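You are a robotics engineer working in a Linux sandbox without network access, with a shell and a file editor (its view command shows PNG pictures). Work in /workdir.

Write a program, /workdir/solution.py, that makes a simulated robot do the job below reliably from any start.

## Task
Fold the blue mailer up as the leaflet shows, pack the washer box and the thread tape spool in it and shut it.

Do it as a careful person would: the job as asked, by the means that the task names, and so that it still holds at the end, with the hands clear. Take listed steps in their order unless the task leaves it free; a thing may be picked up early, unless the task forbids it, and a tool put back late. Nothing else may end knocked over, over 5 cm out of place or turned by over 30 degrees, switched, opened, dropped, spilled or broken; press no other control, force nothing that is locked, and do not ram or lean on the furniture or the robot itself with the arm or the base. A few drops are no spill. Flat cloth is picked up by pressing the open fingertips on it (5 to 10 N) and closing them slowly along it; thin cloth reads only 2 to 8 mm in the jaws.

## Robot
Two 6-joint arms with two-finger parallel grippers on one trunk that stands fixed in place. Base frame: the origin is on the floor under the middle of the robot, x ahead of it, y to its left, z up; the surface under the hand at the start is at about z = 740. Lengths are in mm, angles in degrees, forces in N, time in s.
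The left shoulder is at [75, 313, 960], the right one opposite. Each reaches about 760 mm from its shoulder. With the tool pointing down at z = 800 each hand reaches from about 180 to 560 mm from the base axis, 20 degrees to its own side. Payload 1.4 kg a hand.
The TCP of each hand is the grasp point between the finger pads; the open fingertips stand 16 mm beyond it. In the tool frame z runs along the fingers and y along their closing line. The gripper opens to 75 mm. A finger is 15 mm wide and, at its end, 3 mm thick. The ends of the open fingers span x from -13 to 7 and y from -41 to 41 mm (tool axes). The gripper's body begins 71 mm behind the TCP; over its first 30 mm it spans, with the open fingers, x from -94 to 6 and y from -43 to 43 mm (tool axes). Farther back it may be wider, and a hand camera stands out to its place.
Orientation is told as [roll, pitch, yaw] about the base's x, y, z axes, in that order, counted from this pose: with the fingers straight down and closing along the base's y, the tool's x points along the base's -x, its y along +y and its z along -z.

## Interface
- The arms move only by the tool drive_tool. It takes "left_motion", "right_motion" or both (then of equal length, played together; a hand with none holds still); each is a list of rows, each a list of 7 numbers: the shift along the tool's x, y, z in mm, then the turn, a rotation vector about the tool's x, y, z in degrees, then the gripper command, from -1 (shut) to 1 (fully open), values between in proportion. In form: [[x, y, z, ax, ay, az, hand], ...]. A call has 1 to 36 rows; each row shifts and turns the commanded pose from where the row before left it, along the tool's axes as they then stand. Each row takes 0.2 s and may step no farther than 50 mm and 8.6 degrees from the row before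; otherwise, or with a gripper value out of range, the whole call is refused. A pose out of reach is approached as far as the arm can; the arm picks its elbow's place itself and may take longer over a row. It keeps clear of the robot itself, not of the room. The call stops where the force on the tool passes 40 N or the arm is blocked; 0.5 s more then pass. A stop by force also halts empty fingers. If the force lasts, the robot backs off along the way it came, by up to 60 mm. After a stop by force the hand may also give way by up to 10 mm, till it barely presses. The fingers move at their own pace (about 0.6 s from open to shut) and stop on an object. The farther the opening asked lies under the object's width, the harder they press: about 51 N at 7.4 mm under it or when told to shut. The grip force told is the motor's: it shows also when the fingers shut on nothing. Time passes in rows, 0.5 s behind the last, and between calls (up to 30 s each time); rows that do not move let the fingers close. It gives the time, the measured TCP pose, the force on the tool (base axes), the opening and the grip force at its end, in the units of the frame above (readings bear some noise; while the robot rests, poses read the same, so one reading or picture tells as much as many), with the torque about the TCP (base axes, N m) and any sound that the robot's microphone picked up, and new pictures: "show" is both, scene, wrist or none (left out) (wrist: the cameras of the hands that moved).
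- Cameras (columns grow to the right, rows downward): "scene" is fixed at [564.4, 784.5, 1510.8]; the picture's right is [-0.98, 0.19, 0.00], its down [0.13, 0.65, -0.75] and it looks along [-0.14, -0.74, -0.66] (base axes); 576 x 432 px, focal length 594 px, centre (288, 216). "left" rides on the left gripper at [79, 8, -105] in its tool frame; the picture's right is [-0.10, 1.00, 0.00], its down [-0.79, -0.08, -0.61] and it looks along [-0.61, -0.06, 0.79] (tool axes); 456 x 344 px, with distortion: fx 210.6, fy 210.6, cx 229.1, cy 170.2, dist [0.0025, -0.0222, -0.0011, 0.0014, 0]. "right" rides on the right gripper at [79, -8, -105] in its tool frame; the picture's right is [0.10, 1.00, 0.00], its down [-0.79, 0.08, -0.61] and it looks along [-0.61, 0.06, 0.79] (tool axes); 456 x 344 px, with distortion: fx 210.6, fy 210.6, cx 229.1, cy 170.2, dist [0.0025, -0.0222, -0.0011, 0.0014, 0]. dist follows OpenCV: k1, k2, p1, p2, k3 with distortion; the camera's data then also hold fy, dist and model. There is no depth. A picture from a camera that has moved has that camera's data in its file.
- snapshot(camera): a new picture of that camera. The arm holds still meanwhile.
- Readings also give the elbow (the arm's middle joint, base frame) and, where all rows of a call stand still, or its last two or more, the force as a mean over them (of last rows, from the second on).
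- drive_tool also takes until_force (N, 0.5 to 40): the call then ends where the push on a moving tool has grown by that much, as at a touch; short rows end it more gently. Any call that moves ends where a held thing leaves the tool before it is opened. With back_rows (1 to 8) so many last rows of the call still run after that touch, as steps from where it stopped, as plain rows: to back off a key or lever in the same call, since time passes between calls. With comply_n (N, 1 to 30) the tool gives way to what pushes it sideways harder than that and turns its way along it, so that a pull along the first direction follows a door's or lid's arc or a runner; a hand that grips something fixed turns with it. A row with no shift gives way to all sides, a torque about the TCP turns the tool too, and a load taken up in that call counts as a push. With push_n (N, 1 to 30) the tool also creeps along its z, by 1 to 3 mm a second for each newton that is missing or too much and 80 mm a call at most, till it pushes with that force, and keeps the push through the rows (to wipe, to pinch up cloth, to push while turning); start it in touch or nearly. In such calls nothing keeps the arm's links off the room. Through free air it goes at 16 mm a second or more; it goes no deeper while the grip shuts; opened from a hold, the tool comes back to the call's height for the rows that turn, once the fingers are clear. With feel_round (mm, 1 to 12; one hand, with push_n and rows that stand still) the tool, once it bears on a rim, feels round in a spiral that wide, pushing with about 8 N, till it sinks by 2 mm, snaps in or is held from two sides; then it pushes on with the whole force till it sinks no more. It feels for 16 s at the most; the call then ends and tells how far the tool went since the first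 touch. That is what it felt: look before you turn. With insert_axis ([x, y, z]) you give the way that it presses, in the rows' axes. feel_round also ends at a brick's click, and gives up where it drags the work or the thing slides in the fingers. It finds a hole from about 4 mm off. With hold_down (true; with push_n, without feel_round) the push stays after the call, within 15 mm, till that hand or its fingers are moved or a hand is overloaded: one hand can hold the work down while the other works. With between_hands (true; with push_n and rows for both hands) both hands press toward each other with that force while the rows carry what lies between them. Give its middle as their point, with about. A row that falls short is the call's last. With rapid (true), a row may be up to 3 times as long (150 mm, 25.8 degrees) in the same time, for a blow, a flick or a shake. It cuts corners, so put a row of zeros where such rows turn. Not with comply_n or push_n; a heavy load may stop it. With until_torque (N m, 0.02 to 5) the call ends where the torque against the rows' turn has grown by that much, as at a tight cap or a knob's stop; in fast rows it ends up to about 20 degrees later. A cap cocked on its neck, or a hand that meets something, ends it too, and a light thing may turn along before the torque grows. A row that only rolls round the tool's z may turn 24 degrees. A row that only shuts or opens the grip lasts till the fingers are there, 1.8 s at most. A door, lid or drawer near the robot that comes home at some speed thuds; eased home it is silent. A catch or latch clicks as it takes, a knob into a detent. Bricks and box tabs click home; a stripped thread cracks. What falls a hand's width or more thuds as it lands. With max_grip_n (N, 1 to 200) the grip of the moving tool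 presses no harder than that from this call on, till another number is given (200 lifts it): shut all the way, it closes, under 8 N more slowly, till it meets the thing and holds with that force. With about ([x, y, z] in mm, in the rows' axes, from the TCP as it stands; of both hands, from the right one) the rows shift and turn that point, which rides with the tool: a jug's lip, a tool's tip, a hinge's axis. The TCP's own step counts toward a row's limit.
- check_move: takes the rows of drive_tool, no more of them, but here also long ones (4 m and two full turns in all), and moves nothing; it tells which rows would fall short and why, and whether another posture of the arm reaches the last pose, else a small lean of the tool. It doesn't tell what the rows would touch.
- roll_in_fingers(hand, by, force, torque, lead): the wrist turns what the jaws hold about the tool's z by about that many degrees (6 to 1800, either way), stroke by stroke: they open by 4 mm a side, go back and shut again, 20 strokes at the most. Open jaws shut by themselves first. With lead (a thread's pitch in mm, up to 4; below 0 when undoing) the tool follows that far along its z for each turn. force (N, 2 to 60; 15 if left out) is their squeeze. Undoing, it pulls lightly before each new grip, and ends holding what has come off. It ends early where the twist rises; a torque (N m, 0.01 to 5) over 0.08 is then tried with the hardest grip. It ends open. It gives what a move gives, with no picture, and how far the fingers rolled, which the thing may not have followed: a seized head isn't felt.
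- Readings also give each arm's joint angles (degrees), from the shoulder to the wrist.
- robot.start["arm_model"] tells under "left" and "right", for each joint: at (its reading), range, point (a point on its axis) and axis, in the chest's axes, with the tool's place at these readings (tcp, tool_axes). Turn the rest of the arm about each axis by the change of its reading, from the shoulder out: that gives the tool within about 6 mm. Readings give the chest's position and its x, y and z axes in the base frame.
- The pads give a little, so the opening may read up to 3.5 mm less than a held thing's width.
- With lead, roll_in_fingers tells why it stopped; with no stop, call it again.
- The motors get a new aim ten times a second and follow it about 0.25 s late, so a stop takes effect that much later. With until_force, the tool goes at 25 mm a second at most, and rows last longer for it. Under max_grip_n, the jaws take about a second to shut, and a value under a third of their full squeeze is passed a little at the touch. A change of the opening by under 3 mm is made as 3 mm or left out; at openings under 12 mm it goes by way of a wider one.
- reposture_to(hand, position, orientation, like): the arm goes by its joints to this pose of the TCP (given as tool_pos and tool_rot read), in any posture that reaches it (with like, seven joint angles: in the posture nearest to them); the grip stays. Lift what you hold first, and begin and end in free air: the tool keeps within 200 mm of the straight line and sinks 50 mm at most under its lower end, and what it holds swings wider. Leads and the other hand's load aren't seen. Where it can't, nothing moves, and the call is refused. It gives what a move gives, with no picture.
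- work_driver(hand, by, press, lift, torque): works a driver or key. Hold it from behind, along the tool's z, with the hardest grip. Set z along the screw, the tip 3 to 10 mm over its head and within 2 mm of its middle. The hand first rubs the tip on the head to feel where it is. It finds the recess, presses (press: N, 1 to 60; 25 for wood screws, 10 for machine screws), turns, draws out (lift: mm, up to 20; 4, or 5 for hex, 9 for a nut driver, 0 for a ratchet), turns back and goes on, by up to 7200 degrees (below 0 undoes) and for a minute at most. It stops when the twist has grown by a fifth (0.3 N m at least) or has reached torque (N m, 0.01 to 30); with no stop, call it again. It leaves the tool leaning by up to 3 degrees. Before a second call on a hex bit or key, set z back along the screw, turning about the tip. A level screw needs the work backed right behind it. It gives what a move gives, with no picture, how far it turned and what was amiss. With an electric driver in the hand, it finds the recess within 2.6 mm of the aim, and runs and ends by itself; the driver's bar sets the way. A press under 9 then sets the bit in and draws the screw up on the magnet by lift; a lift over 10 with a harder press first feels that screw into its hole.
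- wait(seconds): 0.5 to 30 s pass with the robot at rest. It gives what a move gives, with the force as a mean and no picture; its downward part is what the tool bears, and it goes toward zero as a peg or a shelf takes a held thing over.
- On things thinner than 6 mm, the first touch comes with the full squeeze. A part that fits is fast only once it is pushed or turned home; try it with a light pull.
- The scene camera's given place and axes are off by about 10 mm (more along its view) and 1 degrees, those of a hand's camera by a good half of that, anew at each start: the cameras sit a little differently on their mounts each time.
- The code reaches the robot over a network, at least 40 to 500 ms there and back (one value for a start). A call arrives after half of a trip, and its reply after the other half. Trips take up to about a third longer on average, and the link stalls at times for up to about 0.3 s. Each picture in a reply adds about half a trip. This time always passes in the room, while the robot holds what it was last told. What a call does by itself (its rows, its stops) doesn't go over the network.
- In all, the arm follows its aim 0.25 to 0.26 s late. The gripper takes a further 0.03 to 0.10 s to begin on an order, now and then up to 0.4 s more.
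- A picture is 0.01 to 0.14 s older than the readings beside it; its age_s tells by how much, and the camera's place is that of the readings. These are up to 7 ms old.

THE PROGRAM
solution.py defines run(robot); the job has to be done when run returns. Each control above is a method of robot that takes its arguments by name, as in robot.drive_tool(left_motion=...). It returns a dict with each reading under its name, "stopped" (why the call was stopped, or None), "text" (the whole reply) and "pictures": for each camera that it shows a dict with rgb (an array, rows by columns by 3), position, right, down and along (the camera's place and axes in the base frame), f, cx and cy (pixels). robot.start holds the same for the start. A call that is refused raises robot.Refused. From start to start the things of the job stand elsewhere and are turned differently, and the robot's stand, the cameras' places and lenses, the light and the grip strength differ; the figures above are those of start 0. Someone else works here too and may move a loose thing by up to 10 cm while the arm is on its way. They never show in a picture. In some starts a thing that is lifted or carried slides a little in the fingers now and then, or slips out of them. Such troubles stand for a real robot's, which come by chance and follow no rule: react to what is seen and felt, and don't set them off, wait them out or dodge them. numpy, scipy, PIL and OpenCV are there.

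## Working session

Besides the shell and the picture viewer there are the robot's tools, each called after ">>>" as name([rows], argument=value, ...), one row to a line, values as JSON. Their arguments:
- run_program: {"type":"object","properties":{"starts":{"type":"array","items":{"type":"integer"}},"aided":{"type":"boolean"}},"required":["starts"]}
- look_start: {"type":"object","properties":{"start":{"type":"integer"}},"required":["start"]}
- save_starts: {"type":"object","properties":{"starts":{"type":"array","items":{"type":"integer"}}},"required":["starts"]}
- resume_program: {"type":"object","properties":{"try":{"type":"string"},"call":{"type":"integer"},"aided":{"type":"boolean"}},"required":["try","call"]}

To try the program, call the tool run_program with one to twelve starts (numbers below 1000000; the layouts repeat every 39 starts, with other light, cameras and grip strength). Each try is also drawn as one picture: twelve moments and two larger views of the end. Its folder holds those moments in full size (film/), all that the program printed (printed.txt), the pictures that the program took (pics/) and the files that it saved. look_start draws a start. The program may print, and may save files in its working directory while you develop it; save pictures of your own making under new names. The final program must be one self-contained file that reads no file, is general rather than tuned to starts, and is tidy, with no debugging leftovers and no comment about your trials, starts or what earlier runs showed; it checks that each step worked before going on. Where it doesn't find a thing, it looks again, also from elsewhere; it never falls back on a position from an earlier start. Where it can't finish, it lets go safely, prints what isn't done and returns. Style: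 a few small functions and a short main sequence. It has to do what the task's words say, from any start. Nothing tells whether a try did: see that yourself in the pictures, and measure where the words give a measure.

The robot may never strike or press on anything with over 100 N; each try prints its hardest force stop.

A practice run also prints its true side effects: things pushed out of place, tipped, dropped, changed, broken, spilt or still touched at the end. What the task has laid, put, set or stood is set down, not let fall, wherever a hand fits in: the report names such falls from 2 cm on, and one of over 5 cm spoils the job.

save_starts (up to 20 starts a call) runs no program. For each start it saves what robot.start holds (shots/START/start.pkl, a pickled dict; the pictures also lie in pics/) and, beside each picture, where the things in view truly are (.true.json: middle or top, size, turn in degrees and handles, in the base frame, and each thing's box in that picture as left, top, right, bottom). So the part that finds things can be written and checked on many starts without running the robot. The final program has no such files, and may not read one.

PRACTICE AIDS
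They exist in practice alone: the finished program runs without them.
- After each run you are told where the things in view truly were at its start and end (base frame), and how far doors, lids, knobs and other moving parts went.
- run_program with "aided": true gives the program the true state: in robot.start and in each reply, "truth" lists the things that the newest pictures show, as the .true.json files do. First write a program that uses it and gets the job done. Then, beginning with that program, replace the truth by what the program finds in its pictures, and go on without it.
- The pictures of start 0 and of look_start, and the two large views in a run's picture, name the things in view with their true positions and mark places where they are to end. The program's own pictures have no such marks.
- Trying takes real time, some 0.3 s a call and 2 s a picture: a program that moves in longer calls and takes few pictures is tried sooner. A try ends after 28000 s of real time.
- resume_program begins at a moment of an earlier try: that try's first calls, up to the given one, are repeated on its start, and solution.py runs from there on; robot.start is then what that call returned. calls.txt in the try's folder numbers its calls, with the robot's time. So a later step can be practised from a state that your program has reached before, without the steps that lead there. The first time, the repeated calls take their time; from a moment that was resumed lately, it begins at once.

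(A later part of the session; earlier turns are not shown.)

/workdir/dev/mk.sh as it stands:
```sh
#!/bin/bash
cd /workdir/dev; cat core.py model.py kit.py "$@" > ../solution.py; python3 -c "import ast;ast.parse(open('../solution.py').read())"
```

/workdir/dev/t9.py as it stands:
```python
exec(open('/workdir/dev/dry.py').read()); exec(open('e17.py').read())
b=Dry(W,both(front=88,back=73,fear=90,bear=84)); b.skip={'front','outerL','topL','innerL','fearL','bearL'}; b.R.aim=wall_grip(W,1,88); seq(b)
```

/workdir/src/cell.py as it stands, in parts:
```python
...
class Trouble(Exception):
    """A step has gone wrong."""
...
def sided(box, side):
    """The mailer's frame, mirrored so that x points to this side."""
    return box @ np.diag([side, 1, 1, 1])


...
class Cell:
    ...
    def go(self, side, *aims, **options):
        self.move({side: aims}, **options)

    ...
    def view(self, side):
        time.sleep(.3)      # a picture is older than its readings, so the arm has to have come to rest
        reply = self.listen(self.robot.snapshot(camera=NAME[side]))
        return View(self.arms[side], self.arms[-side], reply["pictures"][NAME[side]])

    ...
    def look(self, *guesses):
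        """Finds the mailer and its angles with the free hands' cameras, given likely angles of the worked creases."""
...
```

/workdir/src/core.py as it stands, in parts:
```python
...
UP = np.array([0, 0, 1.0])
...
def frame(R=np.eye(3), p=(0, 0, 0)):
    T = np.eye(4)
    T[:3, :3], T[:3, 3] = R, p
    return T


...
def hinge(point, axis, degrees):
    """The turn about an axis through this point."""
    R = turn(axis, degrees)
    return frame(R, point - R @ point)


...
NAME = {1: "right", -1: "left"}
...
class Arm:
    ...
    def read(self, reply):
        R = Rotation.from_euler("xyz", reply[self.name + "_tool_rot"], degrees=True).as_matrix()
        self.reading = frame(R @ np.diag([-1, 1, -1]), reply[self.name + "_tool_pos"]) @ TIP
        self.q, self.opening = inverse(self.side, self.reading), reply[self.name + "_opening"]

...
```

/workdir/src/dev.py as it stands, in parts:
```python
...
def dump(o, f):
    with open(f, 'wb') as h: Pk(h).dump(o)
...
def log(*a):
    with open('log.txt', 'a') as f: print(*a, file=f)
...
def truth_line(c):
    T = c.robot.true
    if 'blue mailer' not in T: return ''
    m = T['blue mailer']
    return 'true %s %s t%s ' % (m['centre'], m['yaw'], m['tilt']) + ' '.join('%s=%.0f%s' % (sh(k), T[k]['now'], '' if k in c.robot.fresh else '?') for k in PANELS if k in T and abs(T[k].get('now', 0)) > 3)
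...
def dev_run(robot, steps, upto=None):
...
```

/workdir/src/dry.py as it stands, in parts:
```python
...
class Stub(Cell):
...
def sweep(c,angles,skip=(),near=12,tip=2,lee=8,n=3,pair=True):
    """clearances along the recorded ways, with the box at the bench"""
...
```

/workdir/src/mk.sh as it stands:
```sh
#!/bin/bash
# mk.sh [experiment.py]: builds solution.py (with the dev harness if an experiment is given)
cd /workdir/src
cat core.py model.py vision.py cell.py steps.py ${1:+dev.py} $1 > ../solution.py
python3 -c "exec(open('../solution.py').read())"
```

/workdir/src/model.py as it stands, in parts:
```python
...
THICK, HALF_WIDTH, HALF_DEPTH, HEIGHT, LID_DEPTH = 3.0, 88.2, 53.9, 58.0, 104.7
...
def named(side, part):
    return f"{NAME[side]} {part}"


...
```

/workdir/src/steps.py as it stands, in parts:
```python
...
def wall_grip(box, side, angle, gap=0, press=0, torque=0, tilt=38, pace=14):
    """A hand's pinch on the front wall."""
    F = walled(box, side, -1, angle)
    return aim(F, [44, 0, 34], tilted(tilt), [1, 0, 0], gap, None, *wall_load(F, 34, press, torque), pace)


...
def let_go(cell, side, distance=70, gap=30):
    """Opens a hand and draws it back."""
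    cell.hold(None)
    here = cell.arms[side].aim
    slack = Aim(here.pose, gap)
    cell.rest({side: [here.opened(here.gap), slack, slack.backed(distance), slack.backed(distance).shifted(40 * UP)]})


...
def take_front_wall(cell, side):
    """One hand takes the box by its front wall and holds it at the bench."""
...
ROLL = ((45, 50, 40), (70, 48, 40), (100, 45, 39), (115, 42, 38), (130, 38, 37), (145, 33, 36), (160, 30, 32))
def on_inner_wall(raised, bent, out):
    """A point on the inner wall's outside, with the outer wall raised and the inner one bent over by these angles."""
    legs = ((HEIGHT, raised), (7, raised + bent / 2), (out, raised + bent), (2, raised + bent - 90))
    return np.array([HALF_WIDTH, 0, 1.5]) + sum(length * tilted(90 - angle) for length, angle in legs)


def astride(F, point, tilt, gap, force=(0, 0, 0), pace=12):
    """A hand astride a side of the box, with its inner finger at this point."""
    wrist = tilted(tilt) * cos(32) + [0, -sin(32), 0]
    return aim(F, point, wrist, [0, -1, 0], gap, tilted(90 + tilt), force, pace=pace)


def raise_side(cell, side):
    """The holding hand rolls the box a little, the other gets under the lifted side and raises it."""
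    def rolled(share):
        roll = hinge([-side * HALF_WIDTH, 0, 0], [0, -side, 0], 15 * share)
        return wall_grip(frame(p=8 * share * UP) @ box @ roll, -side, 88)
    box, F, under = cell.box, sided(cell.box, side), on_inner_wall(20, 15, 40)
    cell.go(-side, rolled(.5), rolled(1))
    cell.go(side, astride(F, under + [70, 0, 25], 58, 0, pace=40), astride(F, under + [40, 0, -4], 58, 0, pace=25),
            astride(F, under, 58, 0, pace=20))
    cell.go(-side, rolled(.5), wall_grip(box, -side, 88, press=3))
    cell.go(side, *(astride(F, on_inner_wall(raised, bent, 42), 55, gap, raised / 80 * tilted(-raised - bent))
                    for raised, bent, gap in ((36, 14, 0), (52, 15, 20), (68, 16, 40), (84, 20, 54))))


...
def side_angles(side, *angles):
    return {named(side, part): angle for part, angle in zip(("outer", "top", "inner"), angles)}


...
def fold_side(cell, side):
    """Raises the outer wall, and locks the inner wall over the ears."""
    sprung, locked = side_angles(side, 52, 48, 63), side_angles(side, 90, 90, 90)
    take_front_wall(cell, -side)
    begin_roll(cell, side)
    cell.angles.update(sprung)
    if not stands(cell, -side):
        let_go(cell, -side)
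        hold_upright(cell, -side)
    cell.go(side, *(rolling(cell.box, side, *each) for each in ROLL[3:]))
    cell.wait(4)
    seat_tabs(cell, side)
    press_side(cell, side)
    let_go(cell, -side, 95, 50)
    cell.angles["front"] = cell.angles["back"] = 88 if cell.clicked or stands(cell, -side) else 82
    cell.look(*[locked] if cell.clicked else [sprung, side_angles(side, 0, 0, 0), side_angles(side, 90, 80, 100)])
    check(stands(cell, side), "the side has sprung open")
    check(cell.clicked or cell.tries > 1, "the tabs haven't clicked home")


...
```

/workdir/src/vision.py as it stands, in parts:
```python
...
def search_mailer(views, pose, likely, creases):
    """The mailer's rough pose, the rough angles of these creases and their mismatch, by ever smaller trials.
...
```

```bash
cd /workdir/src; cat core.py; cat t9.py; cat tv.py; cat t61.py
```

```text
"""Folds a flat mailer up, packs a washer box and a thread tape spool in it, and shuts it.

The hands' cameras find the mailer and the angles of its creases by painting a model of it over their pictures.
Card springs back, so each crease is bent well past square and kept there a while, with one hand holding the box.
STEPS, at the end, lists the job; a step that a look or the grip shows to have failed is tried again.
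Lengths are in mm, angles in degrees, forces in N.
"""
import re
import time
from contextlib import suppress
from copy import copy
from functools import cached_property
from itertools import product

import cv2
import numpy as np
from numpy.linalg import inv, norm
from scipy.spatial.transform import Rotation

TABLE = 740.0
UP = np.array([0, 0, 1.0])


# ---------------------------------------------------------------- geometry

def sin(degrees):
    return np.sin(np.radians(degrees))


def cos(degrees):
    return np.cos(np.radians(degrees))


def unit(v):
    return np.asarray(v, float) / norm(v)


def turn(axis, degrees):
    return cv2.Rodrigues(np.radians(degrees) * np.asarray(axis, float))[0]


def rotvec(R):
    return Rotation.from_matrix(R).as_rotvec(degrees=True)


def frame(R=np.eye(3), p=(0, 0, 0)):
    T = np.eye(4)
    T[:3, :3], T[:3, 3] = R, p
    return T


def twist(v):
    """The frame shifted by v[:3] (mm) and turned by the rotation vector v[3:] (degrees)."""
    return frame(turn(v[3:], 1), v[:3])


def untwist(T):
    return np.r_[T[:3, 3], rotvec(T[:3, :3])]


def yawed(T, degrees):
    return T @ frame(turn(UP, degrees))


def hinge(point, axis, degrees):
    """The turn about an axis through this point."""
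    R = turn(axis, degrees)
    return frame(R, point - R @ point)


def flat(x, y, yaw):
    """A frame that lies on the table."""
    return frame(turn(UP, yaw), [x, y, TABLE])


def place(T):
    """x, y and yaw of a frame."""
    return np.array([T[0, 3], T[1, 3], np.degrees(np.arctan2(T[1, 0], T[0, 0]))])


def apply(T, points):
    return np.asarray(points, float) @ T[:3, :3].T + T[:3, 3]


def tilted(angle):
    """The direction that leans from the vertical toward x by this angle."""
    return np.array([sin(angle), 0, cos(angle)])


def pointing(z, x):
    """The orientation with the fingers along z and the camera's side toward x."""
    z = unit(z)
    x = unit(x - z * np.dot(x, z))
    return np.c_[x, np.cross(z, x), z]


# ---------------------------------------------------------------- arms
# A side, of the robot or of the mailer, is 1 (right) or -1 (left).

NAME = {1: "right", -1: "left"}
JOINT_RANGE = np.array([[-148, 173], [-88, 118], [2, 175], [-88, 88], [2, 178], [-118, 118]], float)
JOINT_STIFFNESS = np.radians([80, 80, 80, 10, 10, 10]) * 1000      # N mm per degree
JOINT_LAG = np.array([.2, .65, .6, .3, .3, .35])                   # degrees that friction holds a joint back
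TIP = frame(p=[0, 0, 16])                                          # the fingertips' frame in the tool's


def shoulder(side):
    return np.array([60, -300 * side, 960.])


def forward(side, q):
    """The fingertip frame at the joint angles q, and its Jacobian (mm and radians per radian)."""
    chain = (([0, 0, side], q[0], [20, 0, 0]), ([0, 1, 0], q[1], [0, 0, 264]),
             ([0, 1, 0], q[2] - 90, [245, 0, 60]), ([0, 1, 0], q[3], [74, 0, 0]),
             ([0, 0, -side], q[4] - 90, [0, 0, 0]), ([side, 0, 0], q[5], [182.3, 0, -44]))
    R, p, axes, points = np.eye(3), shoulder(side), [], []
    for axis, angle, link in chain:
        axes.append(R @ axis)
        points.append(p)
        R = R @ turn(axis, angle)
        p = p + R @ link
    return frame(R @ [[0, 0, 1], [0, 1, 0], [-1, 0, 0]], p), np.c_[np.cross(axes, p - np.array(points)), axes].T


def inverse(side, T, stretch=1):
    """The joint angles that put the fingertip frame at T, or near it if the elbow's cosine would exceed stretch."""
    w, fore = apply(T, [-44, 0, -182.3]) - shoulder(side), np.hypot(245, 60)
    heading = np.degrees(np.arctan2(w[1], w[0]))
    R = turn(UP, -heading) @ T[:3, :3]
    pitch = 90 - np.degrees(np.arctan2(R[0, 2], -R[2, 2]))
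    swing = np.degrees(np.arcsin(R[1, 2]))
    R = (turn([0, 1, 0], pitch) @ turn(UP, swing)).T @ R
    r, z = np.hypot(w[0], w[1]) - 20 - 74 * cos(pitch), w[2] + 74 * sin(pitch)
    bend = np.arccos(np.clip((r * r + z * z - 264 ** 2 - fore ** 2) / (2 * 264 * fore), -1, stretch))
    lean = np.degrees(np.arctan2(r, z) - np.arctan2(fore * np.sin(bend), 264 + fore * np.cos(bend)))
    elbow = np.degrees(bend + np.arctan2(60, 245))
    return np.array([side * heading, lean, elbow, pitch - lean - elbow + 90, 90 - side * swing,
                     side * np.degrees(np.arctan2(R[2, 1], R[1, 1]))])


FINGER = np.array([[0, 2, 8, 16, 26, 36, 46, 56, 87],              # from the tip: distance, thickness, width
                   [3, 3.4, 4.5, 5.9, 7.6, 11.6, 15.8, 20, 27], [10, 12, 18, 26, 35, 43, 52, 60, 78]]).T


def finger_parts(gap):
    """The fingers as convex sets of points in the fingertip frame."""
    sections = np.array([[[6, gap / 2, -d], [6, gap / 2 + thick, -d], [6 - wide, gap / 2 + d / 22, -d]]
                         for d, thick, wide in FINGER])
    return [sections[i:i + 2].reshape(-1, 3) * [1, s, 1] for i in range(len(FINGER) - 1) for s in (1, -1)]


BLOCKS = np.array([[[-94, -43, -117], [6, 43, -87]], [[-76, -30, -240], [-12, 30, -117]],      # palm, wrist, camera,
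                   [[60, -18, -146], [100, 18, -110]], [[-20, -44, -16], [6, 44, 0]],          # open fingers
                   [[-45, -53, -46], [6, 53, -16]], [[-72, -60, -87], [6, 60, -46]]])
HAND = [np.array(list(product(*np.linspace(low, high, 3).T))) for low, high in BLOCKS[:3]]


def outside(points, low, high):
    """How far the nearest of these points lies outside a block."""
    return norm(points - np.clip(points, low, high), axis=1).min()


def trunk_gap(T):
    return outside(apply(T, np.vstack(HAND)), [-90, -430, 815], [150, 430, 895])


def joint_leeway(side, T):
    """How many degrees the arm keeps at T from its joints' ends and from a stretched elbow."""
    q = inverse(side, T)
    return min(*(q - JOINT_RANGE[:, 0]), *(JOINT_RANGE[:, 1] - q), (q[2] - 22) / 2)


def leeway(side, T):
    return min(joint_leeway(side, T), trunk_gap(T) / 2 - 20)


def clearance(T, points):
    """How far the open hand at T keeps from these points."""
    return min(outside(apply(inv(T), points), *block) for block in BLOCKS)


def camera_frame(picture):
    return frame(np.c_[picture["right"], picture["down"], picture["along"]], picture["position"])


class Aim:
    """Where the fingertips are to be, how far open, and the force and torque (N mm) that they are to exert."""

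    def __init__(self, pose, gap, load=np.zeros(6), pace=30):
        self.pose, self.gap, self.load, self.pace = pose, gap, load, pace

    def shifted(self, by, pace=35):
        return Aim(frame(p=by) @ self.pose, self.gap, pace=pace)

    def backed(self, distance, pace=35):
        return self.shifted(-distance * self.pose[:3, 2], pace)

    def opened(self, gap):
        return Aim(self.pose, gap, pace=self.pace)


def aim(F, point, wrist, camera, gap=0, other=None, force=(0, 0, 0), torque=(0, 0, 0), pace=20):
    """An aim told in the frame F, which may be mirrored, by the directions in which wrist and camera lie.
    The point is between the fingertips or, given the direction of the other finger, at one of them."""
    A = F[:3, :3]
    R, point = pointing(-A @ wrist, A @ camera), apply(F, point)
    if other is not None:
        point = point + R[:, 1] * np.sign(R[:, 1] @ A @ other) * gap / 2
    return Aim(frame(R, point), gap, np.r_[A @ force, np.linalg.det(A) * A @ torque], pace)


class Arm:
    """Turns aims into rows, making up for the joints' misreading, friction and softness."""

    def __init__(self, side, reply):
        self.side, self.name, self.errors, self.lead, self.cast = side, NAME[side], np.zeros(15), np.zeros(6), .31
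        self.read(reply)
        self.restart(min(self.opening, 75))
        self.mount = self.told_mount = inv(self.reading) @ camera_frame(reply["pictures"][self.name])

    def read(self, reply):
        R = Rotation.from_euler("xyz", reply[self.name + "_tool_rot"], degrees=True).as_matrix()
        self.reading = frame(R @ np.diag([-1, 1, -1]), reply[self.name + "_tool_pos"]) @ TIP
        self.q, self.opening = inverse(self.side, self.reading), reply[self.name + "_opening"]

    def restart(self, gap, lead=0):
        """Goes on from where the arm is, which is commanded to be so far ahead."""
        self.command, self.wanted, self.aim = forward(self.side, self.q + lead)[0], self.q, Aim(self.pose(), gap)

    def stand(self):
        """How the whole arm truly stands off its place."""
        return frame(p=shoulder(self.side)) @ twist(self.errors[6:12]) @ frame(p=-shoulder(self.side))

    def pose(self, q=None):
        return self.stand() @ forward(self.side, (self.q if q is None else q) + self.errors[:6])[0]

    def joints(self, pose):
        q = inverse(self.side, inv(self.stand()) @ pose, cos(10)) - self.errors[:6]
        return np.clip(q, *(JOINT_RANGE + [1, -1]).T)

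    def count(self, aim):
        """How many rows the way to this aim takes."""
        way = inv(self.pose(self.wanted)) @ aim.pose
        turned = max(norm(rotvec(way[:3, :3])), *abs(self.joints(aim.pose) - self.wanted)[4:])
        return int(max(norm(way[:3, 3]) / aim.pace, turned / min(7, aim.pace / 2),
                       norm(aim.load[:3] - self.aim.load[:3]) / 3)) + 1

    def rows(self, aim, count):
        """So many rows that lead the joints, the load and the gap evenly to this aim."""
        start, end = np.r_[self.wanted, self.aim.load, self.aim.gap], np.r_[self.joints(aim.pose), aim.load, aim.gap]
        rows = []
        for q, load, gap in (np.split(v, [6, 12]) for v in np.linspace(start, end, count + 1)[1:]):
            self.lead = np.clip(self.lead + 4 * (q - self.wanted), -JOINT_LAG, JOINT_LAG)
            strain = forward(self.side, q)[1].T @ load / JOINT_STIFFNESS
            step = untwist(TIP @ inv(self.command) @ forward(self.side, q + self.lead + strain)[0] @ inv(TIP))
            step /= max(1, norm(step[:3]) / 49, norm(step[3:]) / 8.5)
            self.command, self.wanted = self.command @ inv(TIP) @ twist(step) @ TIP, q
            rows.append(np.r_[step, np.clip(gap / 37.5 - 1, -1, 1)].tolist())
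        self.aim = aim
        return rows
exec(open('dry.py').read())
E4={named(s,w+' ear'):88 for s in NAME for w in ('front','back')}
for y in (0,-76):
    print('=====',y)
    c=Stub(y,dict(front=82,back=42)); c.box=c.bench@frame(turn(UP,-10)); crease_back(c); c.show(7)
    for side in (1,-1):
      for wall in (1,-1):
        c=Stub(y,dict(front=86,back=74)); fold_ear(c,side,wall); c.show(7)
    for side in (-1,1):
        A=dict(front=86,back=74,**E4); c=Stub(y,A); fold_side(c,side); c.show(7)
        A.update({named(side,k):v for k,v in zip(('outer','top','inner'),(52,48,63))}); c=Stub(y,A); c.holder=-side; c.held=c.arms[-side].aim; fold_side(c,side); c.out=c.out[:6]; print('sprung'); sweep(c,A,near=12,tip=4,lee=7,skip=['outer'])
    c=Stub(y,dict(FOLDED)); fold_first_wing(c); fold_flap(c); fold_second_wing(c); c.angles['flap']=62
    tighten_wedge=lambda *c:0; shut(c); c.show(7)
# offline helpers
import pickle,glob,time,os,sys
for f in ('core','model','vision','cell','steps','dev'):
    if os.path.exists('/workdir/src/%s.py'%f): exec(open('/workdir/src/%s.py'%f).read())
np.set_printoptions(precision=1,suppress=True,linewidth=200)
def se3(v): return frame(Rotation.from_rotvec(v[3:]).as_matrix(),v[:3])
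NOM={-1:inv(TIP)@se3([79.2,7.7,-104.2,-0.4964,-0.5475,1.6017]),1:inv(TIP)@se3([79.2,-7.8,-104.4,-0.5337,-0.4839,1.4153])}
def mkarms():
    A={}
    for h in NOM:
        a=Arm.__new__(Arm); a.side=h; a.name=NAME[h]; a.errors=np.zeros(15); a.mount=NOM[h]; a.cast=.31; A[h]=a
    return A
def loadold(f,A,cal=False):
    d=pickle.load(open(f,'rb'))
    for h,a in A.items():
        a.q=d['q'][a.name]; a.opening=d['op'][a.name]
        if cal: a.errors=np.r_[d['mis'][a.name],np.zeros(9)]; a.mount=inv(TIP)@d['mount'][a.name]
    s=-1 if d['cam']=='left' else 1
    A[s].told_mount=inv(forward(s,A[s].q)[0])@camera_frame(d['pic'])
    v=View(A[s],A[-s],d['pic']); v.d=d; return v
def overlay(v,img,gam=.7):
    o=(255*(v.rgb[...,::-1]/255)**gam*(.7+.3*v.known[...,None])).astype(np.uint8); e=cv2.morphologyEx(np.uint8(img),cv2.MORPH_GRADIENT,np.ones((2,2)))>0; o[e]=(0,0,255); return o
def sheet(ims,cols,sc=1):
    ims=[cv2.resize(i if i.ndim==3 else np.dstack([i]*3),None,fx=sc,fy=sc,interpolation=cv2.INTER_AREA) for i in ims]
    while len(ims)%cols: ims.append(ims[0]*0)
    cv2.imwrite('/workdir/tmp/a.png',np.vstack([np.hstack(ims[i:i+cols]) for i in range(0,len(ims),cols)]))
def top_image(V): return np.dstack([mosaic(V,[v.rgb[...,c] for v in V])[0] for c in (2,1,0)]).astype(np.uint8)
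import sys,glob,cv2,numpy as np
ims=[]
for a in sys.argv[2:]:
    if '_' in a: d=a; continue
    f=glob.glob('/workdir/runs/%s/pics/%03d_*.png'%(d,int(a)))[0]
    im=cv2.imread(f)[0:240,20:440]; im=np.uint8(255*(im/255)**.7)
    cv2.putText(im,d[-3:]+' '+f.split('/')[-1][:-4],(3,14),0,.45,(0,255,255),1); ims.append(im)
n=int(sys.argv[1])
while len(ims)%n: ims.append(ims[0]*0)
cv2.imwrite('/workdir/tmp/a.png',np.vstack([np.hstack(ims[i:i+n]) for i in range(0,len(ims),n)]))
```

```bash
cd /workdir/src; mkdir -p ../tmp/bak86; cp core.py model.py vision.py cell.py steps.py ../tmp/bak86/
python3 - <<'E'
s=open('steps.py').read()
old=s[s.index('def raise_side(cell, side):'):s.index('    cell.go(side, *(astride(F, on_inner_wall(raised, bent, 42)')]
new='''def rolled(box, side, share):
    """The mailer's frame, rolled by this share of what it takes to lift a side well off the table."""
    return frame(p=8 * share * UP) @ box @ hinge([-side * HALF_WIDTH, 0, 0], [0, -side, 0], 15 * share)


def seen_roll(cell, box, side):
    """By which share the box is rolled, as the free hand sees it."""
    views = [cell.view(side)]
    return min(np.linspace(0, 1, 5), key=lambda each: search_mailer(views, rolled(box, side, each), cell.angles, ())[2])


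def roll_box(cell, side):
    """The holding hand rolls the box, and takes it anew if it turns in the fingers instead. Gives where it stood."""
    for _ in range(4):
        box = cell.box
        level, half, full = (wall_grip(rolled(box, side, share), -side, 88) for share in (0, .5, 1))
        cell.go(-side, half, full)
        if seen_roll(cell, box, side) > .7:
            return box
        cell.go(-side, half, level)
        let_go(cell, -side)
        cell.look()
        take_front_wall(cell, -side)
    raise Trouble("the box keeps turning in the fingers")


def raise_side(cell, side):
    """With the box rolled, the free hand gets under the lifted side; then it raises that side."""
    box, under = roll_box(cell, side), on_inner_wall(20, 15, 40)
    F = sided(box, side)
    cell.go(side, *(astride(F, under + [out, 0, up], 58, 0, pace=pace)
                    for out, up, pace in ((70, 20, 40), (42, -18, 25), (8, -15, 20), (0, 0, 20))))
    cell.go(-side, wall_grip(rolled(box, side, .5), -side, 88), wall_grip(box, -side, 88, press=3))
'''
s=s.replace(old,new)
old='''    cell.look(*[locked] if cell.clicked else [sprung, side_angles(side, 0, 0, 0), side_angles(side, 90, 80, 100)])
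'''
new='''    unlocked = (side_angles(side, *each) for each in ((0, 0, 0), (0, 150, 30), (90, 80, 100)))
    cell.look(*[locked] if cell.clicked else [sprung, *unlocked])
'''
assert old in s
s=s.replace(old,new)
open('steps.py','w').write(s)
E
cat dry.py; awk 'length>120' steps.py
```

```text
exec(open('tv.py').read())
# dry run of a step on a stub cell: prints joints/leeway of each aim
class Stub(Cell):
    def __init__(s,y,angles={},verbose=False):
        s.arms=mkarms(); s.bench=s.box=flat(400,y,-90+y/10); s.angles={**dict.fromkeys(PANELS,0),**angles}; s.holder=s.held=s.grip=None; s.clicked=True; s.tries=0; s.out=[]; s.goods={}
        for h,a in s.arms.items(): a.aim=home(s.box,h); a.q=a.wanted=inverse(h,a.aim.pose); a.opening=2.5; a.lead=np.zeros(6)
    def move(s,ways,**k):
        for h,w in ways.items():
            for a in w: s.out.append((caller(),h,a)); s.arms[h].aim=a; s.arms[h].q=inverse(h,a.pose)
    def wait(s,t): pass
    def look(s,*g):
        if g: s.angles.update(g[0])
    def show(s,below=8):
        for c,h,a in s.out:
            l=leeway(h,a.pose)
            if l<below: print('  ',c,NAME[h][0],apply(inv(s.bench),a.pose[:3,3]).round(),inverse(h,a.pose).round(),'%.0f'%l)
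        s.out=[]
def check(*a): pass
def handpts(gap):
    D=[0,2,8,16,26,36,46,56,72,87]; TH=[3,3.4,4.5,5.9,7.6,11.6,15.8,20,24,27]; XM=[-4,-6,-12,-20.6,-28.8,-37,-45.6,-54,-68,-72]
    P={'tip':[],'fing':[]}
    for d in np.arange(0,88,4.):
        for x in np.linspace(np.interp(d,D,XM),6,6):
            for y in (0,np.interp(d,D,TH)*np.interp(x,[np.interp(d,D,XM),6],[.5,1])):
                for s in(-1,1): P['tip' if d<25 else 'fing'].append([x,s*(gap/2+y),-d])
    P['palm']=np.mgrid[-94:7:10,-43:44:8.6,-117:-86:10].reshape(3,-1).T
    a=np.arange(0,360,30); P['cyl']=[[-44+32*cos(t),32*sin(t),-d] for t in a for d in range(117,200,12)]
    P['cam']=np.r_[np.mgrid[60:101:10,-22:23:11,-146:-109:12].reshape(3,-1).T,np.linspace([-10,0,-150],[80,0,-135],10)]
    return {k:np.array(v,float) for k,v in P.items()}
def armpts(side,q,gap):
    T=forward(side,q)[0]; H={k:apply(T,v) for k,v in handpts(gap).items()}
    J5=apply(T,[-44,0,-182.3]); R=turn([0,0,side],q[0])@turn([0,1,0],q[1]+q[2]-90+q[3]); a=np.arange(0,360,30)
    H['hous']=np.array([J5+R@[32*cos(t),32*sin(t),d] for t in a for d in range(0,91,15)]+[J5+R@[-74+36*cos(t),w,36*sin(t)] for t in a for w in (-36,0,36)])
    return H
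def pdist(X,poly):
    poly=np.array(poly,float); a=poly; b=np.roll(poly,-1,0); p=X[:,None,:2]
    t=np.clip(((p-a)*(b-a)).sum(-1)/(((b-a)**2).sum(-1)+1e-9),0,1); d=np.linalg.norm(p-a-t[...,None]*(b-a),axis=-1).min(1)
    ins=(((a[:,1]>p[...,1])!=(b[:,1]>p[...,1]))&(p[...,0]<(b[:,0]-a[:,0])*(p[...,1]-a[:,1])/(b[:,1]-a[:,1]+1e-12)+a[:,0])).sum(1)%2==1
    return np.hypot(np.where(ins,0,d),np.maximum(abs(X[:,2]-1.5)-1.5,0))
def sweep(c,angles,skip=(),near=12,tip=2,lee=8,n=3,pair=True):
    """clearances along the recorded ways, with the box at the bench"""
    from scipy.spatial import cKDTree
    fr=dict(zip(PANELS,c.bench@panel_frames(angles))); last=dict(getattr(c,'from_',{h:home(c.bench,h) for h in NAME}))
    clip=lambda h,a:np.clip(inverse(h,a.pose),*(JOINT_RANGE+[1,-1]).T)
    for who,h,a in c.out:
        out={}
        for s in np.linspace(0,1,n+1)[1:]:
            H=armpts(h,clip(h,last[h])*(1-s)+s*clip(h,a),last[h].gap*(1-s)+s*a.gap)
            for k,X in H.items():
                for nme,F in fr.items():
                    if any(w in nme for w in skip) and k in('tip','fing'): continue
                    d=pdist(apply(inv(F),X),PANELS[nme][3]).min()
                    if d<(tip if k=='tip' else near if k!='fing' else near/2): out[k+':'+sh(nme)]=min(d,out.get(k+':'+sh(nme),99))
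                if k!='tip' and X[:,2].min()-TABLE<near: out[k+':table']=min(X[:,2].min()-TABLE,out.get(k+':table',99))
            if pair:
                d=cKDTree(np.vstack(list(armpts(-h,clip(-h,last[-h]),last[-h].gap).values()))).query(np.vstack(list(H.values())))[0].min()
                if d<60: out['OTHER']=min(d,out.get('OTHER',99))
        last[h]=a; l=leeway(h,a.pose)
        if out or l<lee: print('  ',who,NAME[h][0],apply(inv(c.bench),a.pose[:3,3]).round(),('%s lee %.0f'%(inverse(h,a.pose).round(),l)) if l<lee else '',' '.join('%s=%.0f'%kv for kv in out.items()))
    c.out=[]; c.from_=last
```

```bash
cd /workdir; ls runs | tail -30; cat src/lg.sh
```

```text
084_start288
084_start289
084_start290
085_start291
085_start292
085_start293
085_start294
085_start295
085_start296
085_start297
085_start298
085_start299
085_start300
085_start301
085_start302
086_start303
086_start304
086_start305
086_start306
086_start307
086_start308
086_start309
086_start310
086_start311
086_start312
086_start313
086_start314
087_start306
088_start309
089_start306
#!/bin/bash
# lg.sh run start from [to]
sed -n "/== $3/,/== ${4:-zzz}/p" /workdir/runs/$(printf %03d $((10#$1)))_start$2/log.txt | grep -v -e '^        edge' -e 'stops so far' | sed -E 's/ +/ /g; s/\[ /[/g; s/\.0\b//g; s/\. / /g; s/\.\]/]/g' | cut -c1-${W:-170}
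```

```bash
cd /workdir/src; cat >> dry.py <<'E'
seen_roll=lambda *a:1
E
cat > t62.py <<'E'
exec(open('dry.py').read())
E4={named(s,w+' ear'):88 for s in NAME for w in ('front','back')}
for y in (60,0,-76,-160):
    for side in (-1,1):
        print('==',y,side)
        A=dict(front=86,back=74,**E4); c=Stub(y,A); raise_side(c,side); c.out=[o for o in c.out if o[1]==side][:5]; sweep(c,A,near=26,tip=4,lee=12,skip=['outer','top','inner'],pair=False)
E
python3 t62.py
cat > x8.py <<'E'
NAMES='survey clearS clearW slide measure front back earRF earRB earLF earLB sideL sideR packS packW wingR flap wingL shut'.split()
STEPS=[(n,*s[1:]) for n,s in zip(NAMES,STEPS)]+[('end',None)]
PEEK=()
def seen_roll(cell, box, side):
    cell.robot.fresh=set(); views=[cell.view(side)]; S=np.linspace(0,1,5)
    m=np.array([search_mailer(views, rolled(box, side, each), cell.angles, ())[2] for each in S]); T=cell.robot.true
    log('  ROLL',cell.robot.n,m.round(),S[m.argmin()],'inner z',T[named(side,'inner')]['centre'][2],truth_line(cell))
    dump(dict(box=box,side=side,angles=cell.angles,true=T),'roll%03d.pkl'%cell.robot.n)
    return S[m.argmin()]
def run(robot): dev_run(robot,STEPS,'packS')
E
./mk.sh x8.py
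```

```text
== 60 -1
   raise_side:396 l [-253.    0.   66.] [-33.  28. 138.  -4.  28.   2.] lee 8 
   raise_side:396 l [-225.    0.   28.] [-28.  36. 143. -26.  30.  12.] lee 10 
   raise_side:396 l [-191.   -0.   31.] [-21.  36. 148. -40.  34.  23.] lee 11 
   raise_side:396 l [-183.   -0.   46.] [-19.  32. 149. -39.  35.  25.] lee 11 
   raise_side:399 l [-169.    0.   71.] [-15.  22. 151. -33.  40.  28.] lee 12 
== 60 1
== 0 -1
== 0 1
== -76 -1
== -76 1
   raise_side:396 r [253.   0.  66.] [-36.  28. 137.   0.  28.  -2.] lee 3 
   raise_side:396 r [225.   0.  28.] [-31.  36. 143. -22.  29.   8.] lee 6 
   raise_side:396 r [191.   0.  31.] [-24.  35. 148. -37.  33.  20.] lee 8 
   raise_side:396 r [183.   0.  46.] [-23.  31. 150. -37.  34.  23.] lee 8 
   raise_side:399 r [169.   0.  71.] [-18.  21. 151. -31.  39.  25.] lee 9 
== -160 -1
== -160 1
   raise_side:396 r [253.  -0.  66.] [-53.  31. 130.  21.  27. -21.] lee -17 
   raise_side:396 r [225.   0.  28.] [-49.  36. 137.  -1.  27. -10.] lee -11 
   raise_side:396 r [191.   0.  31.] [-42.  34. 145. -18.  28.   3.] lee -7 
   raise_side:396 r [183.   0.  46.] [-41.  29. 147. -18.  29.   6.] lee -7 
   raise_side:399 r [169.   0.  71.] [-37.  19. 150. -17.  33.  11.] lee -6 
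```

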